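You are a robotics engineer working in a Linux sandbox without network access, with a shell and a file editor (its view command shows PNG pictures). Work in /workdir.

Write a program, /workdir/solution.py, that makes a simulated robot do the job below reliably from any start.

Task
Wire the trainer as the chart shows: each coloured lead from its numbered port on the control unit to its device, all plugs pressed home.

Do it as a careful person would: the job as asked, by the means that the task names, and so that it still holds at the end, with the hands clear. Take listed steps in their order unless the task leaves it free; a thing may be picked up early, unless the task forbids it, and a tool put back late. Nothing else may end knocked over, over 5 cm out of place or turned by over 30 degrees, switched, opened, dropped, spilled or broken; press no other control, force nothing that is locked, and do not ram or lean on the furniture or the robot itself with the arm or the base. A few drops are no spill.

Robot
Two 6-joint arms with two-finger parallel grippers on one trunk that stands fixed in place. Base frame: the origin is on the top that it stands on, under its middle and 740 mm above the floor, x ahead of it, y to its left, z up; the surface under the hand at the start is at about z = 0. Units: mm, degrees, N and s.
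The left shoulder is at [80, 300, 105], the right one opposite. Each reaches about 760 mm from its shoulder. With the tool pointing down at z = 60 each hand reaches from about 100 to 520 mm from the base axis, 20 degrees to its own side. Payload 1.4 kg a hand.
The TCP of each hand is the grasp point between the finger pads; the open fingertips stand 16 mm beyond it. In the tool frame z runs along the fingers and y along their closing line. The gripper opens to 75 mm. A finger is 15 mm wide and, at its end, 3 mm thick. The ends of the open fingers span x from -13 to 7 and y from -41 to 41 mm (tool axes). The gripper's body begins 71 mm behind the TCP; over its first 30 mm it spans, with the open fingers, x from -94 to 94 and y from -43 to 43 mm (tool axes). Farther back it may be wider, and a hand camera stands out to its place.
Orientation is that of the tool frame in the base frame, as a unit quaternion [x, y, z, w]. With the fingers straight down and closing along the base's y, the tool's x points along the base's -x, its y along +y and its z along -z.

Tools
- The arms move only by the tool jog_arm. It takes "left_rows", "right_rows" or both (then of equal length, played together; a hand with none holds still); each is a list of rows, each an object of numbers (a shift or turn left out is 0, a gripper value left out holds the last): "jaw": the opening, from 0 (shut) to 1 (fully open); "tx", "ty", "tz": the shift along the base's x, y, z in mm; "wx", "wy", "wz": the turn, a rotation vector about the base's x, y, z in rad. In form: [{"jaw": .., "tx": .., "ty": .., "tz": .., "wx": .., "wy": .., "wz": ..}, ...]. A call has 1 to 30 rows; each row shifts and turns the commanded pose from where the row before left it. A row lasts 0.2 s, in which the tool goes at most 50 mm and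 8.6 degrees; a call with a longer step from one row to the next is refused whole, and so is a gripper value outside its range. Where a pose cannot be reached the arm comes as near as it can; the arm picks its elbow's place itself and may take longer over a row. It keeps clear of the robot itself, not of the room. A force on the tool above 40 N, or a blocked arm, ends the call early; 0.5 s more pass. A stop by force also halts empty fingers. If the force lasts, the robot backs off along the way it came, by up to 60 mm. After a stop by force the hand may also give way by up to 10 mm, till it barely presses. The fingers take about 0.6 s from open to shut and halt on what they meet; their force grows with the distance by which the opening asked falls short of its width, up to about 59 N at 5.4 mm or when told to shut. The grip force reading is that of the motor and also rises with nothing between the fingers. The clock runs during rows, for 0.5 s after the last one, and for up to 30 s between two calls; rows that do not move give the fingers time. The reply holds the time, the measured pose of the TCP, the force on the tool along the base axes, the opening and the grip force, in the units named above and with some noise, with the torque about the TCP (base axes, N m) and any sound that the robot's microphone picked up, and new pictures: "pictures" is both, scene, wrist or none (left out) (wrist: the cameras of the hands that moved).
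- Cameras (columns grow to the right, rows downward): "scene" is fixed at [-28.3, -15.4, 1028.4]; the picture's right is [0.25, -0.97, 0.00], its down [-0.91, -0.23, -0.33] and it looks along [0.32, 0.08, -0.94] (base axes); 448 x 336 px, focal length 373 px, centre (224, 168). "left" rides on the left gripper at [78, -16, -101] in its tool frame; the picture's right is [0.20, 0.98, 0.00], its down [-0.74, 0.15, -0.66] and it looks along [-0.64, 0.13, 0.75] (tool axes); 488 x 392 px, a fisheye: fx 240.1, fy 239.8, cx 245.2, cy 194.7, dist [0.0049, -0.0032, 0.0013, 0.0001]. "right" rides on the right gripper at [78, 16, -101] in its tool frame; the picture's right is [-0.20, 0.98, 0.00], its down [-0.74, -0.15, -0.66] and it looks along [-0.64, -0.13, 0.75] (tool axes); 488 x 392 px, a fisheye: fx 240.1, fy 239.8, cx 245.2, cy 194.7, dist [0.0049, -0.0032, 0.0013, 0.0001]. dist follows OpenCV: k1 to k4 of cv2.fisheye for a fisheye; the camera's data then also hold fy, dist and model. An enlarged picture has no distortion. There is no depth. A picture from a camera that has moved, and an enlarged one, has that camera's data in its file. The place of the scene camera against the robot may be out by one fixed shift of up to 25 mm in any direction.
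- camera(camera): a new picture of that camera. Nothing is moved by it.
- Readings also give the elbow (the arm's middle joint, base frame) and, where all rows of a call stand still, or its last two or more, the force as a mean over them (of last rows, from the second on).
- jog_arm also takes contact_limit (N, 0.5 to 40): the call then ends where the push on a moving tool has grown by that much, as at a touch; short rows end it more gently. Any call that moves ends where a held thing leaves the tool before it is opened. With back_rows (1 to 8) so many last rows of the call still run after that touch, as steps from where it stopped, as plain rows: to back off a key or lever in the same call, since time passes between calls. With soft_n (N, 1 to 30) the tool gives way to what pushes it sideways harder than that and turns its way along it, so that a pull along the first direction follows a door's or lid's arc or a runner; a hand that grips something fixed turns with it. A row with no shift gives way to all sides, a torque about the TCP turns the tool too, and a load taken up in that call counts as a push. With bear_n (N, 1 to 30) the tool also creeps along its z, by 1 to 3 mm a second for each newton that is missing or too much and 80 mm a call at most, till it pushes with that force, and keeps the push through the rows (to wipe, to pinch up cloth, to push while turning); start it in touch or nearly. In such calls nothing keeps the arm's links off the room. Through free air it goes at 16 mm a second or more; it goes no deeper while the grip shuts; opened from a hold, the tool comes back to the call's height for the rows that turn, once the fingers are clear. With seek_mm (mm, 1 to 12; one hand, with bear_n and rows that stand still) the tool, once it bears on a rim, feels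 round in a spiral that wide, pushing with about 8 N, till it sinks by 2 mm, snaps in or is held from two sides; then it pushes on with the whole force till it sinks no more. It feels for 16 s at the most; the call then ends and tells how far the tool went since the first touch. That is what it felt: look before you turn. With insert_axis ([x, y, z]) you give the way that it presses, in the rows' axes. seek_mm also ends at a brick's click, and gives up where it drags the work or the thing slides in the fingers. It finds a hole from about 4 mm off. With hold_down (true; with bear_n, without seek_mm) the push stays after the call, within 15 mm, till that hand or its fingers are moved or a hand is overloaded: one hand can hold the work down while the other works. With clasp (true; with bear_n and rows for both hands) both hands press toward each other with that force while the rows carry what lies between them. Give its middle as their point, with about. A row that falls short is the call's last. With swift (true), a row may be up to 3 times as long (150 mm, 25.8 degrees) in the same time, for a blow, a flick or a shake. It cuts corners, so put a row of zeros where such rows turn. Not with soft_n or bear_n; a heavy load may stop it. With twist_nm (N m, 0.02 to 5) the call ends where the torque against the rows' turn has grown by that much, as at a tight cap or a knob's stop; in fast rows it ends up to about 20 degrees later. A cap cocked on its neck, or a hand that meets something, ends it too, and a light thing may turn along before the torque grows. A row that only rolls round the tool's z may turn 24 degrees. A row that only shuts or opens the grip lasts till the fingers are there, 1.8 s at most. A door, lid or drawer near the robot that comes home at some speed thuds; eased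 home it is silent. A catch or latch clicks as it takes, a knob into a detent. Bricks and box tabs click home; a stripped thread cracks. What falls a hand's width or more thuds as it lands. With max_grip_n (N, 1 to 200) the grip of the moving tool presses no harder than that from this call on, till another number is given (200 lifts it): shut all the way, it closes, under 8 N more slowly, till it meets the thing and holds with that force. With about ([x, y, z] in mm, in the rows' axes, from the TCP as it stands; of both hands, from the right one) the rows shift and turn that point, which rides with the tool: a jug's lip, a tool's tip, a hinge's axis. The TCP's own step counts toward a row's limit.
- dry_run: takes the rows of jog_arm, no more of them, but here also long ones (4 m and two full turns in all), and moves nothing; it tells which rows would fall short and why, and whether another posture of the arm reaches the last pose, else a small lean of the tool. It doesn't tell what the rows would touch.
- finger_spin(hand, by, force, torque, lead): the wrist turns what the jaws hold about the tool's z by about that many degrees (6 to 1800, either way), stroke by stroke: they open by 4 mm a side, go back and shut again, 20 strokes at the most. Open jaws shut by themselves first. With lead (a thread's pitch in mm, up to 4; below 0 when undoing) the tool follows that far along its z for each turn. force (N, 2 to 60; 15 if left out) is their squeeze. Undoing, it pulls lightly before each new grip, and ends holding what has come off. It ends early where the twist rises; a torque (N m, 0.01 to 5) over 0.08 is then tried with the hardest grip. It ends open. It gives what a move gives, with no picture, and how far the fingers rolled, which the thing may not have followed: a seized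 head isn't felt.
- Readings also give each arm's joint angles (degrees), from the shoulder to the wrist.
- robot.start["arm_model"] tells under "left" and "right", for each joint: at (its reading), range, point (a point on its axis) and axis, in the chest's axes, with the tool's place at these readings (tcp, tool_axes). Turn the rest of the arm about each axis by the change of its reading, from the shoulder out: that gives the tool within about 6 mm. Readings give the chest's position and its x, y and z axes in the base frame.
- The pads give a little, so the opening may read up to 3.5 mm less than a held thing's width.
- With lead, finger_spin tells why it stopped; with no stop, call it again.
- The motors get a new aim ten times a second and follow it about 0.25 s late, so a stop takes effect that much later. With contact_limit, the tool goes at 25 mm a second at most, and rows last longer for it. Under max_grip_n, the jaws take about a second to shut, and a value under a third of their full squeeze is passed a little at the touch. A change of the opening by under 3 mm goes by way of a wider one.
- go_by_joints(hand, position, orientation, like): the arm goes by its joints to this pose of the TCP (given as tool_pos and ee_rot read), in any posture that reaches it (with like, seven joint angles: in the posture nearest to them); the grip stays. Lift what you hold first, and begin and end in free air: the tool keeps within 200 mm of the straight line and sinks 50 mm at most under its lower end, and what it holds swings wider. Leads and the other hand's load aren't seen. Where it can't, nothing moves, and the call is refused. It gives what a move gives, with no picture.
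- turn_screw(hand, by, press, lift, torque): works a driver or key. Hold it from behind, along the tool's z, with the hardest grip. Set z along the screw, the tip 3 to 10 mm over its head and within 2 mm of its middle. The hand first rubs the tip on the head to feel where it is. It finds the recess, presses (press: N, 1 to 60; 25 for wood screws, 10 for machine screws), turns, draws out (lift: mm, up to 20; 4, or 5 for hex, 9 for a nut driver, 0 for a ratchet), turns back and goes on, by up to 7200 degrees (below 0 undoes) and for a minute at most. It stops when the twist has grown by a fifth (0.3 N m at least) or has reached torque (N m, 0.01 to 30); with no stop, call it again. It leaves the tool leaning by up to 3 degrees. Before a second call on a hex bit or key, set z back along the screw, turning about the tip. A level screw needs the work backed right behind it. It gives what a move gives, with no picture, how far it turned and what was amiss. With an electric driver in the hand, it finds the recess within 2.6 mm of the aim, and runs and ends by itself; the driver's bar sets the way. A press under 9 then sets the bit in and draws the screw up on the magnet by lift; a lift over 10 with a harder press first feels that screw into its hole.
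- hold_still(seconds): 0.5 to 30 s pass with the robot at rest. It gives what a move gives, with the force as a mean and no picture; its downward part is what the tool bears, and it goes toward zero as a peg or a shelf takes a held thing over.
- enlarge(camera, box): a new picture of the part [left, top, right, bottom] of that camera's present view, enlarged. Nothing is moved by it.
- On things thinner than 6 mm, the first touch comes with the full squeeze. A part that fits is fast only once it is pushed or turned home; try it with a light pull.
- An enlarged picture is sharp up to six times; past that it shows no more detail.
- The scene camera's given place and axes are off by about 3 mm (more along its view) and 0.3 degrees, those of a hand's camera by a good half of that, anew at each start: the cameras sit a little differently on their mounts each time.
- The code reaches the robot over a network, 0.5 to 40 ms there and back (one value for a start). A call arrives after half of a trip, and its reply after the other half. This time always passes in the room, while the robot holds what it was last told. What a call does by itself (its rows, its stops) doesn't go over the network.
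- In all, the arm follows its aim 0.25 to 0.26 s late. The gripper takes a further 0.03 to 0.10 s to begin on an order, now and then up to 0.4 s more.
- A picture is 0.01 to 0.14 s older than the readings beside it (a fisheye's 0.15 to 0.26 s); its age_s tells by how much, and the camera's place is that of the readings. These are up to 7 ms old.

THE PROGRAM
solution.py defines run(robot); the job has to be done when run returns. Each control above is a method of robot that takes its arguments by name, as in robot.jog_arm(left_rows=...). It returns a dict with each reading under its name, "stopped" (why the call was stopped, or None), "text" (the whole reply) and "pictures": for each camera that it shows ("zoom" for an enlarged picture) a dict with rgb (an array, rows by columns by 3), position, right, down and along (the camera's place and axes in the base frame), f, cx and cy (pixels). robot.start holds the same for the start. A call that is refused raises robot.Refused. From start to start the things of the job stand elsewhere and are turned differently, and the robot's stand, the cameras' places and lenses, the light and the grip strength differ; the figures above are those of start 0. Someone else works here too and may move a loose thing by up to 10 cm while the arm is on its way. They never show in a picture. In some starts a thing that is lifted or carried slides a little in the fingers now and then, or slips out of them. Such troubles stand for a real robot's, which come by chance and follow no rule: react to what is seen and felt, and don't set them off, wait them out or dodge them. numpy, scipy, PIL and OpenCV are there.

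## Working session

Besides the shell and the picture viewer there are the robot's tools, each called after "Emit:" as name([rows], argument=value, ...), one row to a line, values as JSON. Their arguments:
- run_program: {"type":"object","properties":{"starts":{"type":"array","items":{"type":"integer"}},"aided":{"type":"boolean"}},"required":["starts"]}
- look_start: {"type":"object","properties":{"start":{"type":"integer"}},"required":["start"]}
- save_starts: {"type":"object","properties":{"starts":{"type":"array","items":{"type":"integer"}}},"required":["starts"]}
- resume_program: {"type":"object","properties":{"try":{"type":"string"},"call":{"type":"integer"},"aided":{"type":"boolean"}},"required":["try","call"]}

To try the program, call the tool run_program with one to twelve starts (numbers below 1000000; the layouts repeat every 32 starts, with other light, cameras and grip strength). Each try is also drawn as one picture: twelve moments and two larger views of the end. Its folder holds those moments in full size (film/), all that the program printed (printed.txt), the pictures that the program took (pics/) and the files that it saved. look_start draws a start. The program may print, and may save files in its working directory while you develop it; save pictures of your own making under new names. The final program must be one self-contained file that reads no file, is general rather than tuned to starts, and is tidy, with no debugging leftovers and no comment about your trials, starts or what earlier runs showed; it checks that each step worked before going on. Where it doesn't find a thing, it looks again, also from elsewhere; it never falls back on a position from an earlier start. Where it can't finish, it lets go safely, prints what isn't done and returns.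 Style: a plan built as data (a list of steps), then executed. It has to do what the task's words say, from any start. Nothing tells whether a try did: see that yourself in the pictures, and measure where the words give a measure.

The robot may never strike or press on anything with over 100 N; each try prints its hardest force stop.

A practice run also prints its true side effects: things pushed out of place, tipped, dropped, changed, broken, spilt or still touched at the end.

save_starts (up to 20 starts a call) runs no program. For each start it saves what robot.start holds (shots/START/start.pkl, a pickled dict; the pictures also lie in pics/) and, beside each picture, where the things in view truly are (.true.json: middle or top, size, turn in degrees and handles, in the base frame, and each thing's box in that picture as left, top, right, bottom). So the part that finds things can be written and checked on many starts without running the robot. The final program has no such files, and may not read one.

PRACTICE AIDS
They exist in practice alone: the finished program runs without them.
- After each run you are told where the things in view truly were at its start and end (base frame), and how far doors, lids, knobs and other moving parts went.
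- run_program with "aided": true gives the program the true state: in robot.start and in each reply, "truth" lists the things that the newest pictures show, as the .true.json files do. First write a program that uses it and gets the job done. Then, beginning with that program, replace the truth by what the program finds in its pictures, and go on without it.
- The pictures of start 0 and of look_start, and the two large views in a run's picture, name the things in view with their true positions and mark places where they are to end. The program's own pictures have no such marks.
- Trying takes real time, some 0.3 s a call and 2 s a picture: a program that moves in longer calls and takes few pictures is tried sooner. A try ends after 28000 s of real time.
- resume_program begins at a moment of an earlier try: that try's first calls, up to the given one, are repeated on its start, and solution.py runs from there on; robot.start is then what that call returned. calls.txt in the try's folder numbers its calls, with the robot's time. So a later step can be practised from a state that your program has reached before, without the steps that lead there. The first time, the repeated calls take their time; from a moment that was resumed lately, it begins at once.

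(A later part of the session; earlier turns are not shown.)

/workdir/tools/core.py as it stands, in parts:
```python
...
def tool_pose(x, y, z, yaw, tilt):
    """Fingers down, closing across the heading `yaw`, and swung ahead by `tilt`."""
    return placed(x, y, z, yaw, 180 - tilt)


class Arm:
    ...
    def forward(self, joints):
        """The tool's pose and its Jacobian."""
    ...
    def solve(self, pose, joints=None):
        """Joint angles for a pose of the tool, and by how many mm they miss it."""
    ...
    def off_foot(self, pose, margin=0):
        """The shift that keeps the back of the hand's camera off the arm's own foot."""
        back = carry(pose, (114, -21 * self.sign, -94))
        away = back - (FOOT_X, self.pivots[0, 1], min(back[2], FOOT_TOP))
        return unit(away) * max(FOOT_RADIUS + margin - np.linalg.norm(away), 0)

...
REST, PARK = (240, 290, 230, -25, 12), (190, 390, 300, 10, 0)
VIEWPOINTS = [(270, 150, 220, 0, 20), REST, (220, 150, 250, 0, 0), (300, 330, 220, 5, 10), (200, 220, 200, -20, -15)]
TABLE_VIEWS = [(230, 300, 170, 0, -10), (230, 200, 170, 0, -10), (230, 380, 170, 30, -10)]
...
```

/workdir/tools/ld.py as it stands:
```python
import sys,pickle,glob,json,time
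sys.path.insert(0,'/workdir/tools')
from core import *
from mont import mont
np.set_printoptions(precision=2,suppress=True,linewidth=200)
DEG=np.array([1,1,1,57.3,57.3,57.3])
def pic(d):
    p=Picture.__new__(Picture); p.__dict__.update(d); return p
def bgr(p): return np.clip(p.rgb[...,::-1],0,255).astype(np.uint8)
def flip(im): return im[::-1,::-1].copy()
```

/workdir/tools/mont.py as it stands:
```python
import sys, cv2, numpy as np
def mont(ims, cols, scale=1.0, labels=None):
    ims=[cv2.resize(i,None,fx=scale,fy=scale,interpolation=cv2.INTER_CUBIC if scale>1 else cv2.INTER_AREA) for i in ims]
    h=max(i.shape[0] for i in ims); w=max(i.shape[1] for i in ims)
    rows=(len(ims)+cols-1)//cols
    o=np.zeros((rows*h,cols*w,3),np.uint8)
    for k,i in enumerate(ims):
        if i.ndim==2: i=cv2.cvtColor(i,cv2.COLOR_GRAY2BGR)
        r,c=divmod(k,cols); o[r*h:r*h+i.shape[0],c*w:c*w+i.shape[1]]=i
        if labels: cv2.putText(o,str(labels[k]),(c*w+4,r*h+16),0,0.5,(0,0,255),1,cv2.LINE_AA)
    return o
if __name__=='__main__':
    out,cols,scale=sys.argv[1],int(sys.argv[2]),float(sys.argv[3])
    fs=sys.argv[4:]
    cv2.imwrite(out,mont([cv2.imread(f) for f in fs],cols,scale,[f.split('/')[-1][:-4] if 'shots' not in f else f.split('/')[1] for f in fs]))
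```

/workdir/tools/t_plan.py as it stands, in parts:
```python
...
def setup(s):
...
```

```bash
cd /workdir && ls runs | tail -12 && cat runs/032_start0/log.txt | grep -v SHORT | cut -c1-260 | head -90; cat tools/t_plan.py tools/pm.py
```

```text
028_start0
028_start1
028_start2
028_start3
029_start3
030_start3
031_start0
031_start3
031_start4
031_start5
032_start0
032_start3
  centre 4 left True [  77.8  -15.6 -102.6]
  trainer 9 left True (451.5,23.8,0.0|-1) F553/0.91
  centre 14 right True [  76.8   15.1 -100.6]
  trainer 19 right True (449.4,56.7,0.0|-3) F494/0.98
    out 27 l red (-66.0,99.0,7.5|10) -> (-65.6,99.5,7.1|14) 0.99
    out 28 l red (-59.0,20.0,7.5|10) -> (-58.4,19.5,6.4|14) 0.99
    out 29 r yellow (-25.0,-303.0,7.5|-160) -> (-27.4,-303.0,7.1|24) 0.97
    out 30 r yellow (-57.0,-229.0,7.5|-160) -> (-57.6,-229.2,6.8|23) 0.96
    out 31 r green (-102.0,-175.0,7.5|-30) -> (-101.1,-175.0,6.6|-36) 0.99
    out 32 r green (-61.0,-107.0,7.5|-30) -> (-60.1,-107.6,7.5|-33) 0.89
    out 33 l blue (-80.0,226.0,7.5|10) -> (-78.7,226.3,7.2|8) 0.97
    out 34 l blue (-70.0,147.0,7.5|10) -> (-68.3,146.9,7.1|8) 0.99
  survey 34 rl(-65.6,99.5,7.1|14) rr(-58.4,19.5,6.4|14) yl(-57.6,-229.2,6.8|23) yr(-27.4,-303.0,7.1|24) gl(-60.1,-107.6,7.5|-33) gr(-101.1,-175.0,6.6|-36) bl(-78.7,226.3,7.2|8) br(-68.3,146.9,7.1|8) | in 
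PLAN L:r1 L:br(-70,-60,0) L:b3 R:bVA L:gCO L:g4 R:rMO R:yl(-70,0,0) L:yl(-70,120,0) L:y2 L:yBE
STEP 1 L:r1 call 36 pic 27 t 46 real 69
    out 41 l red (-65.6,99.5,7.1|14) -> (-67.1,99.0,7.6|15) 0.95
    grasp 42 pic 32 (-79.5,95.8,21.2|-165)
    jaws 45 0 13.7 (-80.9,96.7,20.1|-165)
    held 51 tip [-67.1 101.3  37.8] ypr [14.   0.8  0.1] in hand [-3.9 -0.1 18.1] -0.1 sh 0.82 w 13.7 F377/0.91
    held 59 tip [-28.5  67.7  34.1] ypr [-0.2  0.3 -0.2] in hand [-3.8 -0.1 18. ] 0.0 sh 0.82 w 13.7 F349/0.85
    held 65 tip [-4.4 67.9 34.4] ypr [-0.3  0.1 -0.2] in hand [-3.6 -0.1 17.6] 0.1 sh 0.85 w 13.7 F315/0.88
    held 71 tip [ 2.4 69.1 34. ] ypr [-0.1  0.2  0.2] in hand [-3.6 -0.1 17.7] 0.1 sh 0.85 w 13.7 F311/0.89
    72 ['heard: snap']
    held 76 tip [ 9.5 69.1 34. ] ypr [ 0.5 -0.4 -0.6] in hand [-3.6 -0.1 17.7] 0.2 sh 0.83 w 13.7 F312/0.88
    jaws 78 28.0 27.8 (-28.8,68.6,46.2|-180)
    out 89 l red (-53.0,20.0,7.5|20) -> (-52.3,20.0,6.4|22) 0.97
  survey 89 rr(-52.3,20.0,6.4|22) yl(-57.6,-229.2,6.8|23) yr(-27.4,-303.0,7.1|24) gl(-60.1,-107.6,7.5|-33) gr(-101.1,-175.0,6.6|-36) bl(-78.7,226.3,7.2|8) br(-68.3,146.9,7.1|8) | in 1:9.6
PLAN L:br(-140,-90,0) L:b3 R:bVA L:gCO L:g4 R:rMO R:yl(-70,0,0) L:yl(-70,120,0) L:y2 L:yBE
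STEP 2 L:br(-140,-90,0) call 91 pic 60 t 97 real 148
    out 96 l blue (-68.3,146.9,7.1|8) -> (-69.0,146.8,7.6|8) 0.93
    grasp 97 pic 65 (-81.7,145.1,21.3|-172)
    jaws 100 0 13.7 (-80.6,145.4,21.3|-173)
    held 106 tip [-68.2 146.8  38.8] ypr [ 7.7  0.2 -0.5] in hand [-2.  -0.1 17.8] -0.1 sh 0.92 w 13.7 F338/0.92
    jaws 119 28.0 27.8 (-151.9,-91.0,21.7|180)
    out 130 l blue (-162.0,122.0,7.5|30) -> (-161.9,122.4,6.7|29) 0.99
    out 131 r blue (-140.0,-89.0,7.5|-10) -> (-138.7,-88.3,6.3|-7) 0.97
  survey 131 rr(-52.3,20.0,6.4|22) yl(-57.6,-229.2,6.8|23) yr(-27.4,-303.0,7.1|24) gl(-60.1,-107.6,7.5|-33) gr(-101.1,-175.0,6.6|-36) bl(-161.9,122.4,6.7|29) br(-138.7,-88.3,6.3|-7) | in 1:9.6
PLAN L:b3 R:bVA L:gl(-140,30,0) R:g4 L:gCO R:rMO R:yl(-70,0,0) L:yl(-70,120,0) L:y2 L:yBE
STEP 3 L:b3 call 133 pic 81 t 145 real 222
    out 138 l blue (-161.9,122.4,6.7|29) -> (-161.5,122.3,7.6|29) 0.92
    grasp 139 pic 86 (-172.7,116.1,21.3|-151)
    jaws 142 0 13.7 (-171.5,115.9,20.6|-151)
    held 147 tip [-161.   120.5   39.5] ypr [29.4  0.3 -0.2] in hand [-2.5 -0.1 17.3] -0.4 sh 0.85 w 13.7 F279/0.96
    held 157 tip [-28.4 -20.8  35.9] ypr [ 0.1 -0.4 -0.2] in hand [-2.5 -0.1 17.3] -0.5 sh 0.86 w 13.7 F277/0.85
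    held 163 tip [ -1.8 -23.3  36.5] ypr [ 0.1  0.1 -0.2] in hand [-2.3 -0.1 17. ] -0.4 sh 0.88 w 13.7 F287/0.84
    held 169 tip [ -0.8 -24.4  34.9] ypr [ 0.  -0.4 -0.3] in hand [-2.4 -0.1 17.1] -0.4 sh 0.89 w 13.7 F287/0.84
    held 175 tip [  2. -23.  34.] ypr [-0.3  0.4 -0. ] in hand [-2.4 -0.1 17. ] -0.5 sh 0.88 w 13.7 F287/0.84
    176 ['heard: snap']
    held 180 tip [  9.2 -23.   34.2] ypr [ 0.1 -0.3 -0.7] in hand [-2.2 -0.1 16.8] -0.4 sh 0.91 w 13.7 F274/0.84
    jaws 182 28.0 27.8 (-27.1,-22.8,46.7|-180)
    out 193 r blue (-124.0,-111.0,7.5|-30) -> (-122.3,-109.8,6.3|-27) 0.97
  survey 193 rr(-52.3,20.0,6.4|22) yl(-57.6,-229.2,6.8|23) yr(-27.4,-303.0,7.1|24) gl(-60.1,-107.6,7.5|-33) gr(-101.1,-175.0,6.6|-36) br(-122.3,-109.8,6.3|-27) | in 1:9.6 3:9.6
PLAN R:bVA L:gl(-140,30,0) R:g4 L:gCO R:rMO R:yl(-70,0,0) L:yl(-70,120,0) L:y2 L:yBE
STEP 4 R:bVA call 196 pic 117 t 204 real 326
    out 201 r blue (-122.3,-109.8,6.3|-27) -> (-125.1,-111.2,8.3|153) 0.92
  TROUBLE 201 the hand does not get over the blue plug
  survey 210 rr(-52.3,20.0,6.4|22) yl(-57.6,-229.2,6.8|23) yr(-27.4,-303.0,7.1|24) gl(-60.1,-107.6,7.5|-33) gr(-101.1,-175.0,6.6|-36) br(-122.3,-109.8,6.3|-27) | in 1:9.6 3:9.6
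PLAN R:bVA L:gl(-140,30,0) R:g4 L:gCO R:rMO R:yl(-70,0,0) L:yl(-70,120,0) L:y2 L:yBE
STEP 5 R:bVA call 213 pic 128 t 225 real 356
    out 218 r blue (-122.3,-109.8,6.3|-27) -> (-123.8,-110.8,8.2|-27) 0.94
    grasp 219 pic 133 (-135.3,-105.0,21.9|153)
    jaws 223 0 13.7 (-134.8,-104.9,21.3|153)
    held 228 tip [-124.8 -112.6   37.8] ypr [-27.1   0.8   0. ] in hand [-3.1  0.2 17.7] -0.4 sh 0.83 w 13.7 F228/0.97
    held 237 tip [ -30.6 -278.3   28.4] ypr [ 0.1  0.9 -0.1] in hand [-3.1  0.2 17.7] -0.5 sh 0.86 w 13.7 F163/0.94
    held 242 tip [  -3.3 -278.    33.4] ypr [ 0.5  0.4 -0.3] in hand [-2.5  0.4 16.9] -0.3 sh 0.89 w 13.7 F122/0.88
    held 247 tip [  -4.1 -278.4   33.8] ypr [ 0.2  0.1 -0.1] in hand [-2.1  0.5 16.4] -0.2 sh 0.87 w 13.7 F114/0.87
    held 252 tip [   1.  -279.3   32.6] ypr [0.  0.4 0.7] in hand [-2.9  0.2 17.5] -0.3 sh 0.86 w 13.7 F110/0.91
    held 257 tip [  -1.6 -278.8   35.9] ypr [ 0.1 -0.6  0.4] in hand [-2.9  0.2 17.2] -0.7 sh 0.83 w 13.7 F120/0.87
    held 262 tip [  -0.5 -279.9   34.2] ypr [-0.3  0.1  0.1] in hand [-2.9  0.2 17.4] -0.8 sh 0.88 w 13.7 F109/0.90
    held 267 tip [   2.2 -279.8   34.2] ypr [ 0.3  0.3 -0. ] in hand [-2.9  0.2 17.2] -0.8 sh 0.89 w 13.7 F113/0.95
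    268 ['heard: snap']
    held 271 tip [   8.8 -279.8   34.2] ypr [ 0.2 -0.3  0. ] in hand [-2.9  0.2 17.3] -0.6 sh 0.89 w 13.7 F98/0.93
    jaws 273 28.0 27.8 (-27.8,-280.2,46.9|-180)
  survey 284 rr(-52.3,20.0,6.4|22) yl(-57.6,-229.2,6.8|23) yr(-27.4,-303.0,7.1|24) gl(-60.1,-107.6,7.5|-33) gr(-101.1,-175.0,6.6|-36) | in 1:9.6 3:9.6 VALVE:9.6
STEP 6 L:gl(-140,30,0) call 287 pic 167 t 291 real 473
    out 292 l green (-60.1,-107.6,7.5|-33) -> (-59.3,-107.5,7.5|-36) 0.94
    grasp 293 pic 172 (-69.6,-99.9,21.2|144)
    jaws 297 0 13.7 (-68.4,-101.3,20.1|143)
    held 303 tip [ -58.1 -109.7   37.3] ypr [-36.5  -0.   -0.2] in hand [-1.  -0.1 16. ] 0.3 sh 0.87 w 13.7 F248/0.93
    jaws 310 28.0 27.8 (-66.1,-101.8,24.1|143)
  TROUBLE 312 the lead is caught and holds the hand back
    out 322 l red (-40.0,19.0,7.5|-150) -> (-40.2,19.1,6.5|20) 0.99
    out 323 r green (-57.0,-109.0,7.5|-50) -> (-55.9,-108.5,7.9|-45) 0.88
  survey 323 rr(-40.2,19.1,6.5|20) yl(-57.6,-229.2,6.8|23) yr(-27.4,-303.0,7.1|24) gl(-55.9,-108.5,7.9|-45) gr(-101.1,-175.0,6.6|-36) | in 1:9.6 3:9.6 VALVE:9.6
PLAN R:gl(-105,-30,0) R:g4 R:rMO R:yr(-105,-300,0)(-42, 35, 0) R:yl(-70,-120,0)(-42, 35, 0) R:yr(-140,-210,0) L:yBE L:y2 L:gCO
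STEP 7 R:gl(-105,-30,0) call 326 pic 185 t 332 real 542
    out 331 r green (-55.9,-108.5,7.9|-45) -> (-56.0,-108.0,7.6|-46) 0.91
    grasp 332 pic 190 (-65.0,-98.8,21.2|134)
    jaws 335 0 14.1 (-65.4,-100.0,19.6|134)
    held 340 tip [ -56.4 -108.5   34. ] ypr [-46.    0.8  -0.2] in hand [-3.6  0.2 16. ] 0.4 sh 0.89 w 14.1 F185/0.95
from ld import *
TR=pickle.load(open('/workdir/view/trainer.pkl','rb'))
def setup(s):
    class R: start=pickle.load(open(f'/workdir/shots/{s}/start.pkl','rb'))
    hands=[Worker(R,k,{}) for k in ('left','right')]; x0,y0,_=TR[s]; x0=444 if x0<470 else 494
    for h in hands: h.trainer=placed(x0,y0)
    t=json.load(open(f'/workdir/shots/{s}/pics/000_scene.true.json'))['things']
    for k in ('left','right'): t+=json.load(open(f'/workdir/shots/{s}/pics/000_{k}.true.json'))['things']
    P=[]
    for c,_,_ in CHART:
        v=sorted({(min(a['centre'][0]-x0,-35),a['centre'][1]-y0,(a['yaw']+180)%180-90) for a in t if a['name']==c+' plug'},key=lambda p:-p[1])
        if len(v)!=2: return None,None
        P+=v
    P=np.array(P); C=cable_course(P[0::2],P[1::2]); C[...,2]=SEEN_BLUR
    return hands,Layout(P,np.ones(8,bool),list(C),np.zeros(4))

def show(plan): return ' '.join(f"{p.hand.side[0].upper()}:{ENDS[p.end][0][0]}"+(ENDS[p.end][1][:2] if p.action=='plug in' else f"{'lr'[p.end%2]}({p.target[0]:.0f},{p.target[1]:.0f})")+('' if p.hold==WORK_HOLD else str(tuple(p.hold))) for p in plan)
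def one(s):
    hands,L=setup(s)
    if L is None: return f'{s} missing'
    o=''
    for w in (12,):
        t=time.time(); P=Planner(hands,L,collections.Counter()); plan=P.plan(w)
        o+=f"{s} y{hands[0].trainer[1,3]:.0f} w{w} n{len(plan)} c{P.cost:.1f} t{time.time()-t:.0f} {show(plan)}\n"
    return o[:-1]
if __name__=='__main__':
    import multiprocessing as mp
    for r in mp.Pool(2).imap(one,map(int,sys.argv[1:])): print(r,flush=True)
import sys,glob,cv2
from mont import mont
run,cols,scale=sys.argv[1],int(sys.argv[2]),float(sys.argv[3])
fs=[]
for n in sys.argv[4:]:
    r,n=n.split(':') if ':' in n else (run,n)
    fs+=[sorted(glob.glob(f'/workdir/runs/{r}/pics/*.png'),key=lambda f:int(f.split('/')[-1].split('_')[0]))[int(n)+2]]
cv2.imwrite('/workdir/view/a.png',mont([cv2.imread(f) for f in fs],cols,scale,[f.split('/')[-1][:-4] for f in fs]))
```

View /workdir/runs/032_start3/steps.png

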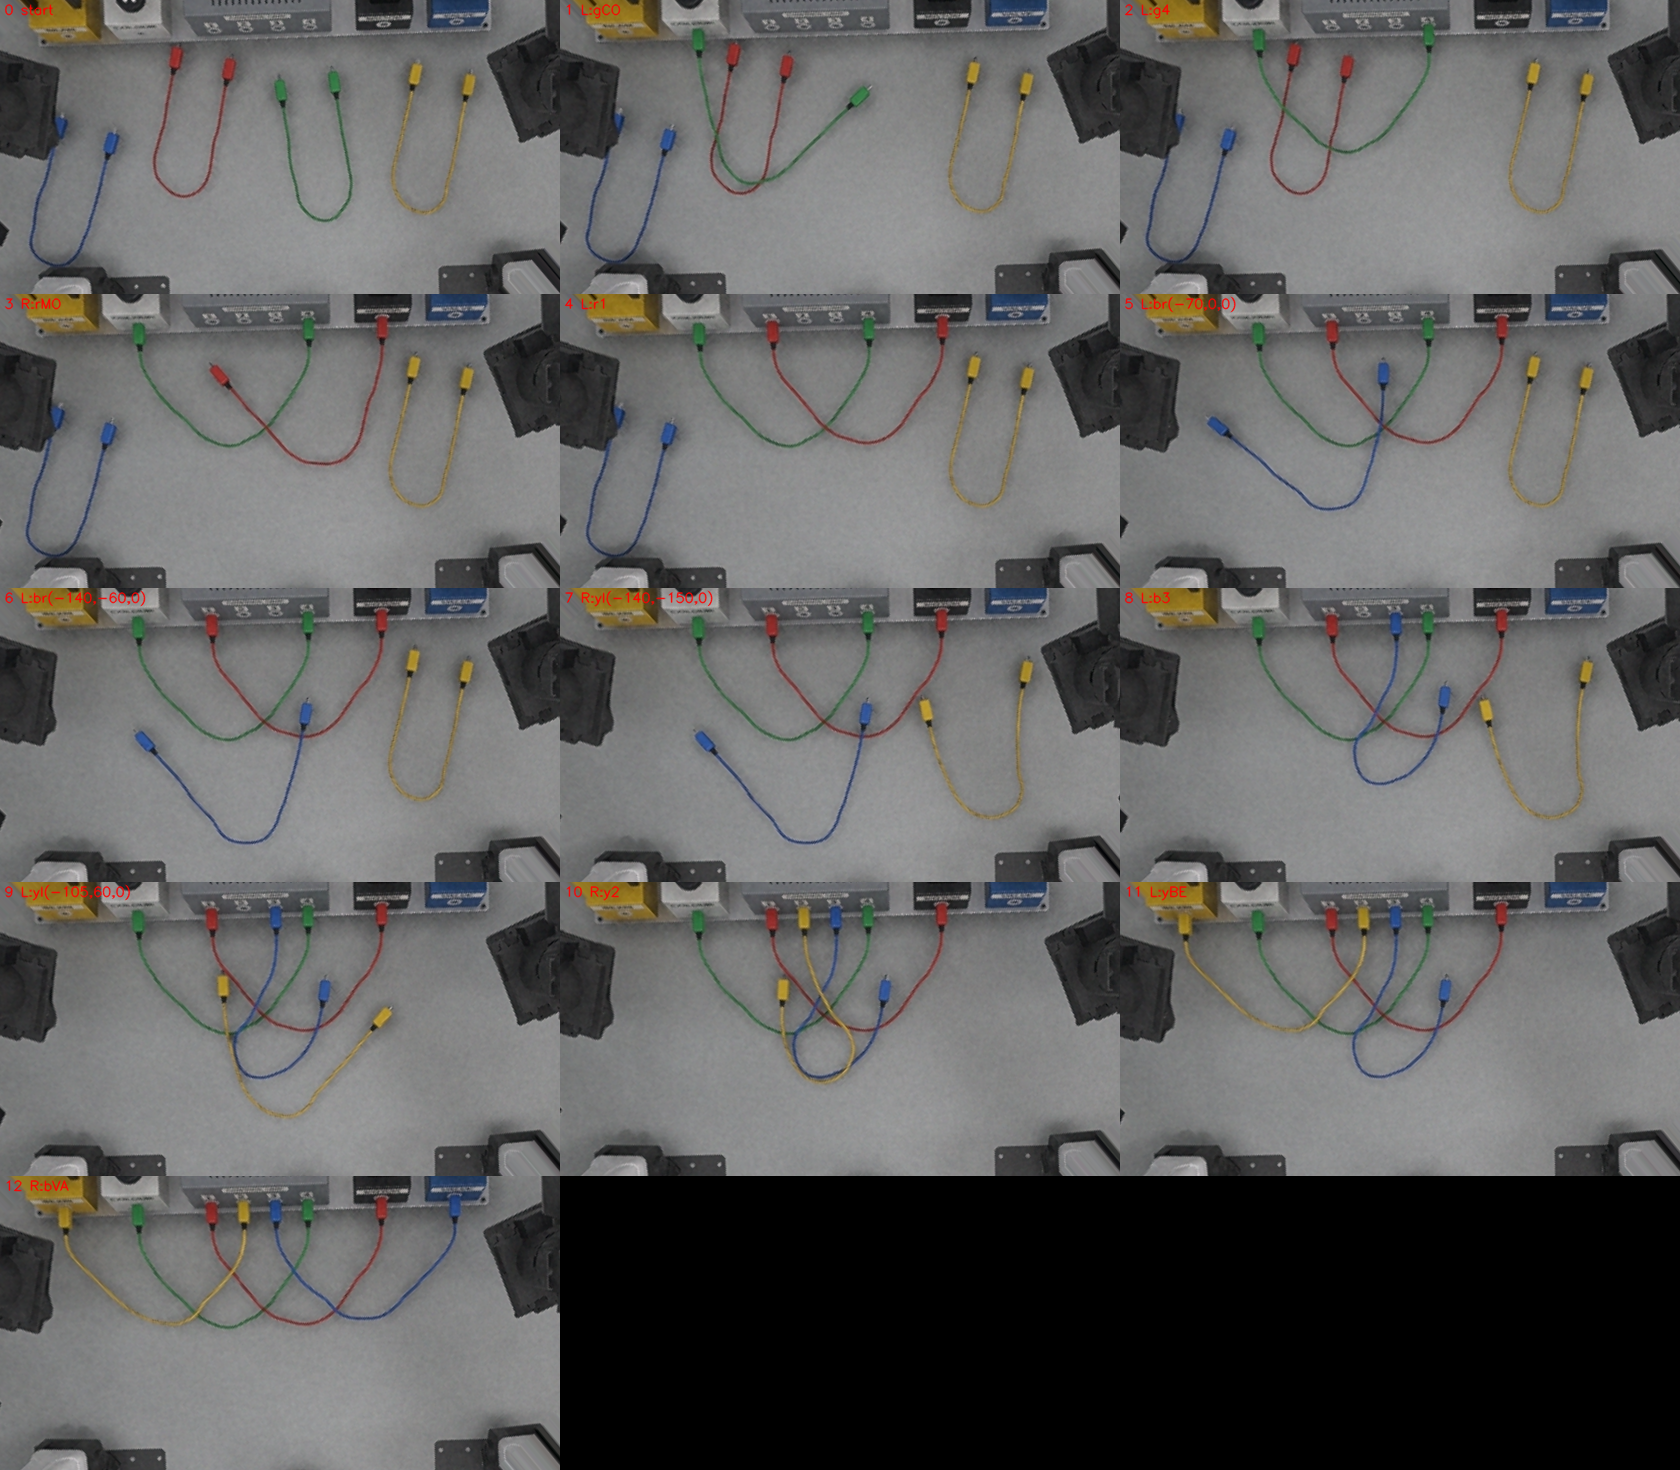

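```bash
cd /workdir && python3 -c "
import cv2
im=cv2.imread('runs/032_start0/steps.png'); cv2.imwrite('view/a.png',im[:294*5])"; grep -v SHORT runs/032_start0/log.txt | sed -n '90,200p' | grep -v '^    held\|^    jaws\|^    out\|grasp' | cut -c1-220 | head -50
```

```text
  survey 364 rr(-40.2,19.1,6.5|20) yl(-57.6,-229.2,6.8|23) yr(-27.4,-303.0,7.1|24) gl(-102.3,-30.9,6.3|2) gr(-124.8,-130.1,7.9|-45) | in 1:9.6 3:9.6 VALVE:9.6
PLAN R:yr(-105,-300,0)(-42, 35, 0) R:yl(-105,-240,0)(-42, 35, 0) R:g4 L:gCO R:rMO R:yl(-70,90,0) L:y2 L:yBE
STEP 8 R:yr(-105,-300,0)(-42, 35, 0) call 367 pic 205 t 374 real 618
  survey 402 rr(-40.2,19.1,6.5|20) yl(-89.3,-242.6,6.6|-2) yr(-109.0,-300.1,6.9|1) gl(-102.3,-30.9,6.3|2) gr(-124.8,-130.1,7.9|-45) | in 1:9.6 3:9.6 VALVE:9.6
PLAN R:yl(-70,-90,0) R:yr(-70,-180,0) L:yl(-70,120,0) L:y2 L:yBE R:g4 L:gCO R:rMO
STEP 9 R:yl(-70,-90,0) call 405 pic 220 t 413 real 674
  survey 446 rr(-40.2,19.1,6.5|20) yl(-68.3,-90.2,6.2|2) yr(-107.9,-291.6,6.6|-30) gl(-102.3,-30.9,6.3|2) gr(-124.8,-130.1,7.9|-45) | in 1:9.6 3:9.6 VALVE:9.6
STEP 10 R:yr(-70,-180,0) call 449 pic 240 t 455 real 737
  survey 487 rr(-40.2,19.1,6.5|20) yl(-70.1,-92.1,6.3|6) yr(-71.3,-178.7,6.9|1) gl(-102.3,-30.9,6.3|2) gr(-124.8,-130.1,7.9|-45) | in 1:9.6 3:9.6 VALVE:9.6
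STEP 11 L:yl(-70,120,0) call 489 pic 259 t 494 real 794
  survey 531 rr(-40.2,19.1,6.5|20) yl(-68.8,120.0,7.0|16) yr(-109.5,-155.8,6.6|-50) gl(-102.3,-30.9,6.3|2) gr(-124.4,-125.2,8.2|-44) | in 1:9.6 3:9.6 VALVE:9.6
PLAN L:yr(-105,90,0) L:yBE R:g4 R:rMO L:y2 L:gCO
STEP 12 L:yr(-105,90,0) call 533 pic 281 t 540 real 870
    IN THE WAY 539
  TROUBLE 539 another lead lies in the way of the yellow plug
  survey 548 rr(-40.2,19.1,6.5|20) yl(-68.8,120.0,7.0|16) yr(-109.5,-155.8,6.6|-50) gl(-102.3,-30.9,6.3|2) gr(-124.3,-125.1,8.1|-44) | in 1:9.6 3:9.6 VALVE:9.6
PLAN L:yl(-105,150,0) L:yr(-105,90,0) L:yBE R:g4 R:rMO L:y2 L:gCO
STEP 13 L:yl(-105,150,0) call 550 pic 294 t 561 real 898
  survey 588 rr(-40.2,19.1,6.5|20) yl(-104.0,151.3,6.7|33) yr(-109.5,-155.8,6.6|-50) gl(-102.3,-30.9,6.3|2) gr(-122.8,-126.4,6.9|-44) | in 1:9.6 3:9.6 VALVE:9.6
PLAN L:yl(-105,150,0) L:yr(-105,90,0) R:g4 R:rMO L:y2 L:yBE L:gCO
STEP 14 L:yl(-105,150,0) call 590 pic 315 t 603 real 961
  survey 624 rr(-40.2,19.1,6.5|20) yl(-104.0,151.3,6.7|33) yr(-109.5,-155.8,6.6|-50) gl(-102.3,-30.9,6.3|2) gr(-122.8,-126.4,6.9|-44) | in 1:9.6 3:9.6 VALVE:9.6
PLAN L:yl(-105,150,0) L:yr(-105,90,0) R:g4 R:rMO L:y2 L:yBE L:gCO
STEP 15 L:yl(-105,150,0) call 626 pic 333 t 641 real 1018
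  survey 660 rr(-40.2,19.1,6.5|20) yl(-104.0,151.3,6.7|33) yr(-109.5,-155.8,6.6|-50) gl(-102.3,-30.9,6.3|2) gr(-122.8,-126.4,6.9|-44) | in 1:9.6 3:9.6 VALVE:9.6
PLAN L:yl(-105,150,0) L:yr(-105,90,0) R:g4 R:rMO L:y2 L:yBE L:gCO
STEP 16 L:yl(-105,150,0) call 662 pic 351 t 680 real 1076
  survey 695 rr(-40.2,19.1,6.5|20) yl(-104.0,151.3,6.7|33) yr(-109.5,-155.8,6.6|-50) gl(-102.3,-30.9,6.3|2) gr(-122.8,-126.4,6.9|-44) | in 1:9.6 3:9.6 VALVE:9.6
PLAN L:yl(-105,150,0) L:yr(-105,90,0) R:g4 R:rMO L:y2 L:yBE L:gCO
STEP 17 L:yl(-105,150,0) call 697 pic 368 t 717 real 1130
  survey 731 rr(-39.7,18.7,6.3|14) yl(-104.0,151.3,6.7|33) yr(-109.5,-155.8,6.6|-50) gl(-102.3,-30.9,6.3|2) gr(-122.8,-126.4,6.9|-44) | in 1:9.6 3:9.6 VALVE:9.6
PLAN L:yl(-105,150,0) L:yr(-105,90,0) R:g4 R:rMO L:y2 L:yBE L:gCO
STEP 18 L:yl(-105,150,0) call 733 pic 386 t 755 real 1186
  survey 767 rr(-39.7,18.7,6.3|14) yl(-104.0,151.3,6.7|33) yr(-109.5,-155.8,6.6|-50) gl(-102.3,-30.9,6.3|2) gr(-122.8,-126.4,6.9|-44) | in 1:9.6 3:9.6 VALVE:9.6
PLAN L:yl(-105,150,0) L:yr(-105,90,0) R:g4 R:rMO L:y2 L:yBE L:gCO
STEP 19 L:yl(-105,150,0) call 769 pic 404 t 794 real 1241
  survey 802 rr(-39.7,18.7,6.3|14) yl(-104.0,151.3,6.7|33) yr(-109.5,-155.8,6.6|-50) gl(-102.3,-30.9,6.3|2) gr(-122.8,-126.4,6.9|-44) | in 1:9.6 3:9.6 VALVE:9.6
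PLAN L:yl(-105,150,0) L:yr(-105,90,0) R:g4 R:rMO L:y2 L:yBE L:gCO
STEP 20 L:yl(-105,150,0) call 804 pic 421 t 832 real 1297
```

View /workdir/view/a.png

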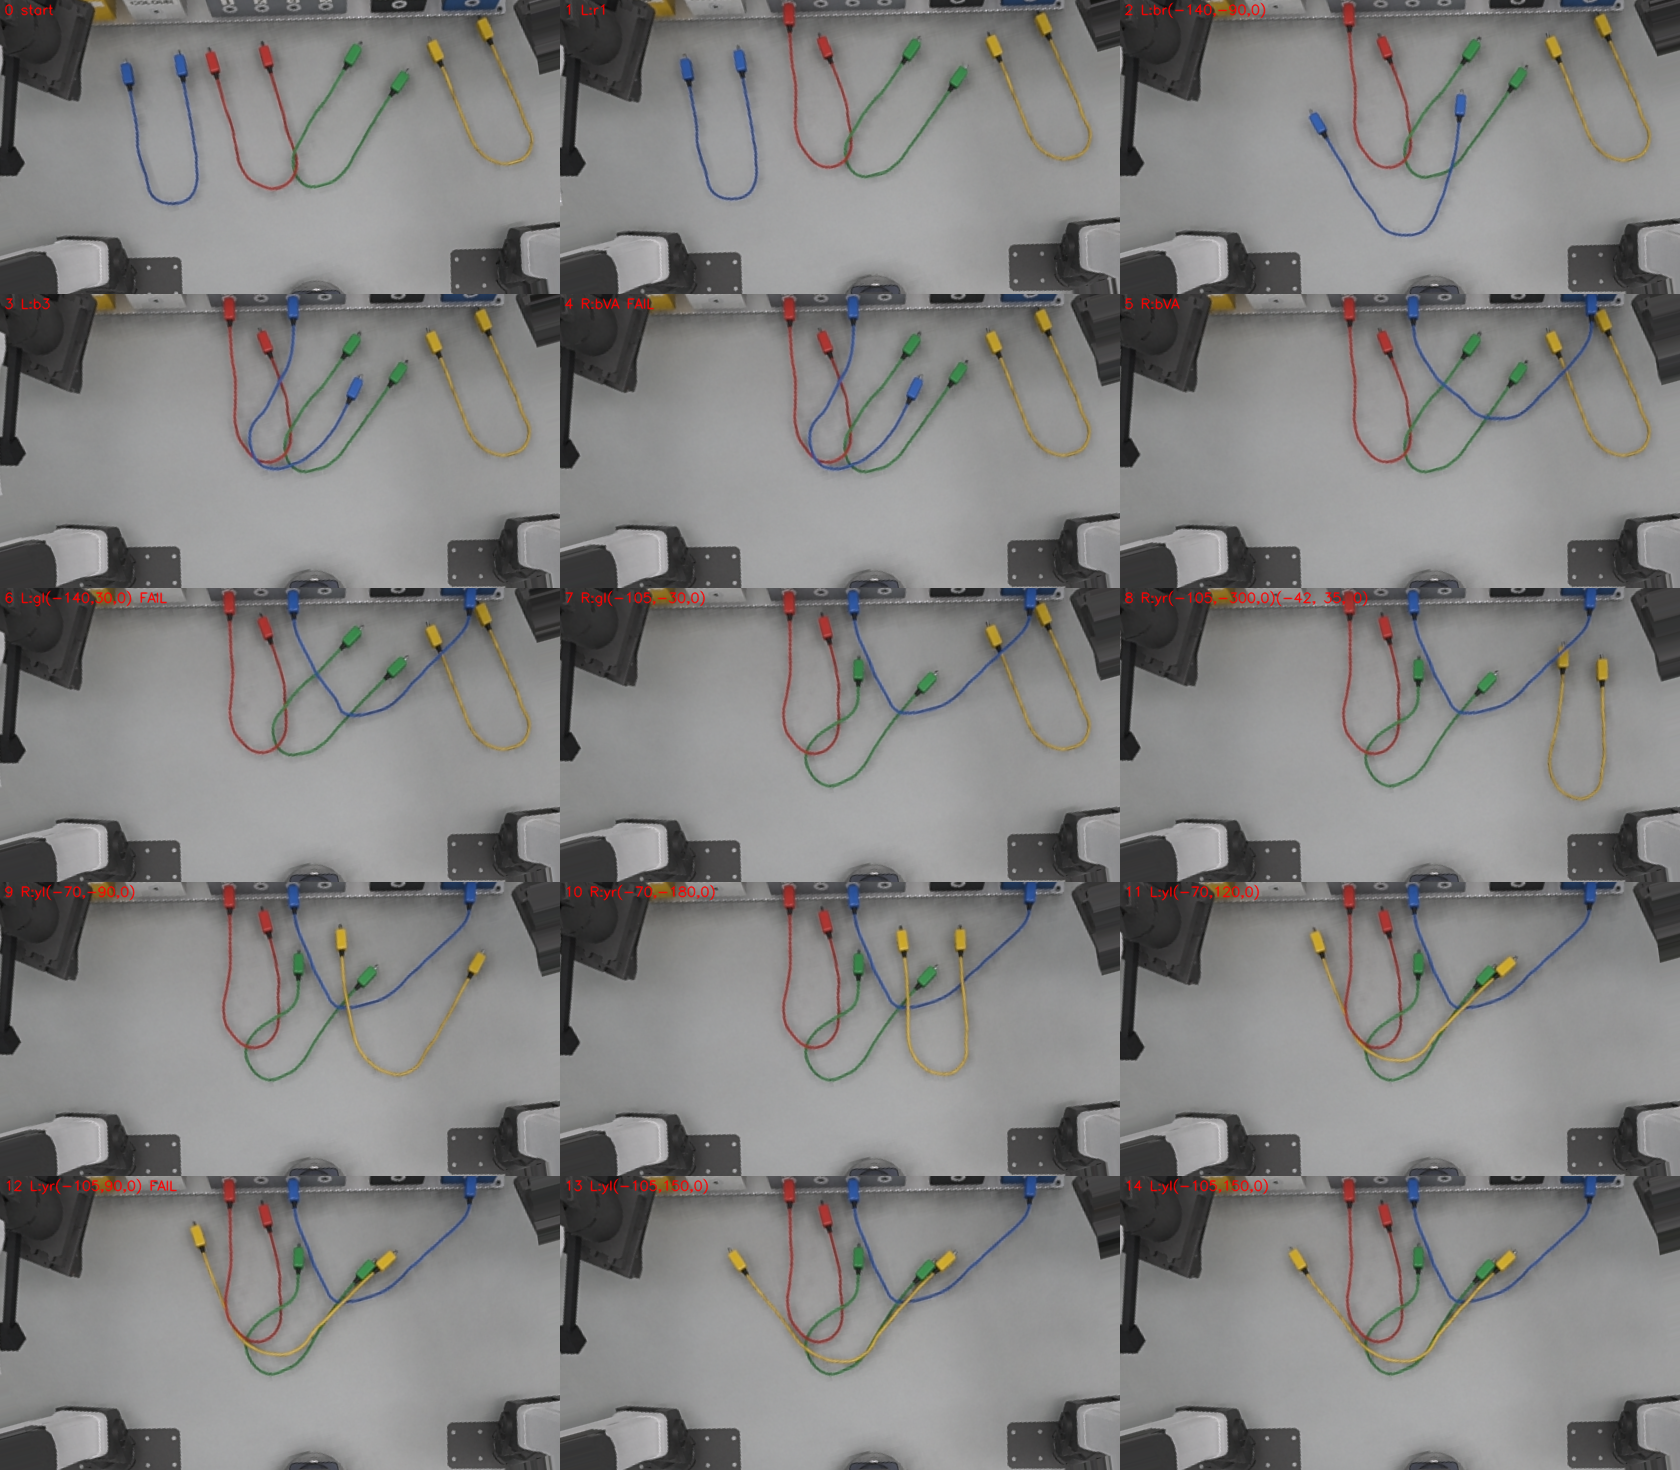

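```bash
cd /workdir/tools && cat ld.py && cat > t_pose.py <<'E'
from t_plan import *
hands,L=setup(0); h=hands[0]
def q(v):
    j,m=h.solve(tool_pose(*v)); p=h.forward(j)[0]
    print(v,np.degrees(j).round(0),'miss %.1f'%m,'foot',np.linalg.norm(h.off_foot(p)).round(1),'cam',(p@h.mount)[:3,3].round(0))
for v in [REST,PARK]+VIEWPOINTS+TABLE_VIEWS+[(265,290,230,-25,20),(250,400,270,15,35),(260,290,220,-25,20),(250,290,220,-25,20),(230,420,250,20,30),(200,430,250,30,30),(230,150,230,0,10),(240,150,220,0,15),(300,330,200,5,10),(220,220,170,-20,-10),(240,300,160,0,-5),(240,200,160,0,-5),(230,390,160,30,-5),(270,150,200,0,20)]: q(v)
E
OMP_NUM_THREADS=1 python3 t_pose.py; grep -h SHORT ../runs/032_start*/log.txt | sed 's/SHORT [0-9]*//' | cut -c1-100 | sort | uniq -c | sort -rn | head -5
```

```text
import sys,pickle,glob,json,time
sys.path.insert(0,'/workdir/tools')
from core import *
from mont import mont
np.set_printoptions(precision=2,suppress=True,linewidth=200)
DEG=np.array([1,1,1,57.3,57.3,57.3])
def pic(d):
    p=Picture.__new__(Picture); p.__dict__.update(d); return p
def bgr(p): return np.clip(p.rgb[...,::-1],0,255).astype(np.uint8)
def flip(im): return im[::-1,::-1].copy()
(240, 290, 230, -25, 12) [  4. -15.  92.  88.  86. -20.] miss 23.3 foot 0.0 cam [159. 315. 308.]
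(190, 390, 300, 10, 0) [-29.   1.  34.  84.  90. -19.] miss 346.7 foot 0.0 cam [207. 411. 433.]
(270, 150, 220, 0, 20) [ 38.  -6.  88.  82. 102.  36.] miss 0.0 foot 0.0 cam [164. 134. 289.]
(240, 290, 230, -25, 12) [  4. -15.  92.  88.  86. -20.] miss 23.3 foot 0.0 cam [159. 315. 308.]
(220, 150, 250, 0, 0) [36.  5. 66. 88. 90. 36.] miss 119.1 foot 0.0 cam [189. 101. 346.]
(300, 330, 220, 5, 10) [-7. -2. 84. 88. 90. -2.] miss 2.4 foot 0.0 cam [211. 306. 306.]
(200, 220, 200, -20, -15) [26.  1. 89. 88. 88.  6.] miss 96.4 foot 0.0 cam [186. 203. 288.]
(230, 300, 170, 0, -10) [ -0.  -3. 100.  88.  90.  -0.] miss 29.4 foot 0.0 cam [184. 284. 271.]
(230, 200, 170, 0, -10) [22.  1. 96. 88. 86. 22.] miss 24.6 foot 0.0 cam [182. 180. 274.]
(230, 380, 170, 30, -10) [-27.   1.  96.  88.  89.   3.] miss 28.8 foot 0.0 cam [199. 342. 271.]
(265, 290, 230, -25, 20) [  1. -17.  94.  85.  82. -23.] miss 0.0 foot 0.0 cam [162. 320. 299.]
(250, 400, 270, 15, 35) [-33. -24.  92.  78.  80. -15.] miss 0.0 foot 0.0 cam [138. 353. 309.]
(260, 290, 220, -25, 20) [  1. -19.  98.  83.  82. -23.] miss 0.0 foot 0.0 cam [157. 320. 289.]
(250, 290, 220, -25, 20) [  1. -21.  99.  84.  82. -23.] miss 0.0 foot 0.0 cam [147. 320. 289.]
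(230, 420, 250, 20, 30) [-39. -23.  95.  80.  80. -17.] miss 0.0 foot 0.0 cam [126. 365. 300.]
(200, 430, 250, 30, 30) [-47. -27.  97.  81.  82. -15.] miss 0.0 foot 0.0 cam [107. 358. 300.]
(230, 150, 230, 0, 10) [39. -4. 83. 88. 96. 39.] miss 31.2 foot 0.0 cam [150. 124. 312.]
(240, 150, 220, 0, 15) [ 40.  -7.  88.  87. 100.  39.] miss 0.0 foot 0.0 cam [140. 134. 298.]
(300, 330, 200, 5, 10) [-7. -4. 90. 84. 90. -2.] miss 0.0 foot 0.0 cam [209. 306. 286.]
(220, 220, 170, -20, -10) [25. -1. 98. 88. 89.  5.] miss 28.8 foot 0.0 cam [171. 219. 272.]
(240, 300, 160, 0, -5) [ -0.  -6. 103.  88.  90.  -0.] miss 0.0 foot 0.0 cam [173. 284. 267.]
(240, 200, 160, 0, -5) [23. -1. 99. 87. 88. 23.] miss 0.0 foot 0.0 cam [173. 184. 267.]
(230, 390, 160, 30, -5) [-28.  -3. 101.  87.  90.   2.] miss 0.0 foot 0.0 cam [180. 342. 267.]
(270, 150, 200, 0, 20) [ 38.  -8.  94.  78. 102.  36.] miss 0.0 foot 0.0 cam [164. 134. 269.]
      4     far as the arm can: row 2 (row 2: joint 4 at its end (1 is at the shoulder); short by 34.0 mm an
      4     far as the arm can: row 1 (row 1: joint 4 at its end (1 is at the shoulder); short by 12.0 mm an
      3      far as the arm can: row 6 (row 6: joint 4 at its end (1 is at the shoulder); short by 9.0 mm an
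      3      far as the arm can: row 5 (row 5: joint 4 at its end (1 is at the shoulder); short by 9.0 mm an
      2     far as the arm can: row 6 (row 6: joint 4 at its end (1 is at the shoulder); short by 31.0 mm an
```

```bash
cd /workdir/tools && grep -n 'yBE\|LOOK FAILED\|held' ../runs/032_start3/log.txt | grep -A16 'STEP 11' | cut -c1-170; ls ../runs/032_start3/pics | grep png | sort -n | sed -n '322,345p' | tr '\n' ' '
```

```text
157:STEP 11 L:yBE call 592 pic 323 t 550 real 883
161:    held 609 tip [-108.7   60.5   39.6] ypr [-5.7  0.4 -0.2] in hand [-5.9 -0.1 16.7] -0.9 sh 0.80 w 13.9 F217/0.78
162:    held 618 tip [-27.6 282.   33.8] ypr [ 0.2  0.1 -0.3] in hand [-5.6 -0.2 16.3] -0.8 sh 0.38 w 13.9 F25/0.89
163:    LOOK FAILED 621 left F11/0.92 (-40.8,279.0,44.5|180)
164:    held 622 tip [ -1.8 278.6  34.2] ypr [-0.4 -0.2  0.8] in hand [-5.7 -0.2 16.5] -0.9 sh 0.43 w 13.9 F11/0.92
165:    LOOK FAILED 625 left F7/0.88 (-36.0,280.0,45.4|-179)
166:    held 626 tip [  2.3 279.3  36.8] ypr [-0.5 -2.1  1. ] in hand [-5.7 -0.5 15.4] -3.0 sh 0.43 w 13.9 F7/0.88
167:    LOOK FAILED 629 left F13/1.00 (-41.3,280.2,43.9|-178)
168:    held 630 tip [ -2.5 280.1  31.9] ypr [ 0.6  2.2 -1. ] in hand [-5.8 -0.2 16.6] -0.9 sh 0.42 w 13.9 F13/1.00
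169:    LOOK FAILED 633 left F18/1.00 (-42.7,280.0,44.3|-179)
170:    held 634 tip [ -3.6 279.8  33.9] ypr [ 0.1 -0.  -0.2] in hand [-5.8 -0.2 16.6] -0.9 sh 0.42 w 13.9 F18/1.00
171:    LOOK FAILED 637 left F7/0.88 (-34.9,280.6,45.7|-180)
172:    held 638 tip [  4.6 280.2  35.2] ypr [-0.2 -0.2 -0.1] in hand [-6.  -0.2 16.9] -1.0 sh 0.41 w 13.9 F7/0.88
174:    LOOK FAILED 640 left F7/1.00 (-29.6,280.6,44.6|-180)
175:    held 641 tip [  9.3 280.   34.9] ypr [-0.3 -1.  -0.1] in hand [-5.5 -0.3 16.2] -0.8 sh 0.80 w 13.9 F7/1.00
184:    held 673 tip [-116.5  -90.6   35.3] ypr [-11.2   1.3  -0.8] in hand [-4.3  0.1 17.3] 0.2 sh 0.84 w 13.9 F179/0.99
185:    held 683 tip [ -30.6 -279.8   29.8] ypr [-0.1  0.5 -0.4] in hand [-4.5  0.1 17.3] 0.0 sh 0.83 w 13.9 F72/0.97
632_right.png 633_zoom.png 634_zoom.png 635_zoom.png 636_zoom.png 640_left.png 642_zoom.png 643_zoom.png 644_zoom.png 645_zoom.png 653_left.png 654_zoom.png 655_zoom.png 656_zoom.png 664_left.png 665_zoom.png 668_left.png 669_zoom.png 672_left.png 674_zoom.png 677_left.png 678_zoom.png 681_left.png 682_zoom.png 
```

```bash
cd /workdir/tools && python3 -c "
from ld import *
R='/workdir/runs/032_start3/pics/'
a=[cv2.imread(R+f+'.png') for f in ('664_left','668_left')]
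a=[cv2.resize(i[40:392],None,fx=1.9,fy=1.9,interpolation=cv2.INTER_CUBIC) for i in a]
b=[cv2.resize(cv2.imread(R+f+'.png'),(a[0].shape[1]//2,)*2) for f in ('665_zoom','669_zoom','674_zoom','678_zoom')]
b=np.hstack(b); a=np.hstack(a)[:,:b.shape[1]]
cv2.imwrite('/workdir/view/a.png',np.vstack([a,b]))"
```

```text
(no output)
```

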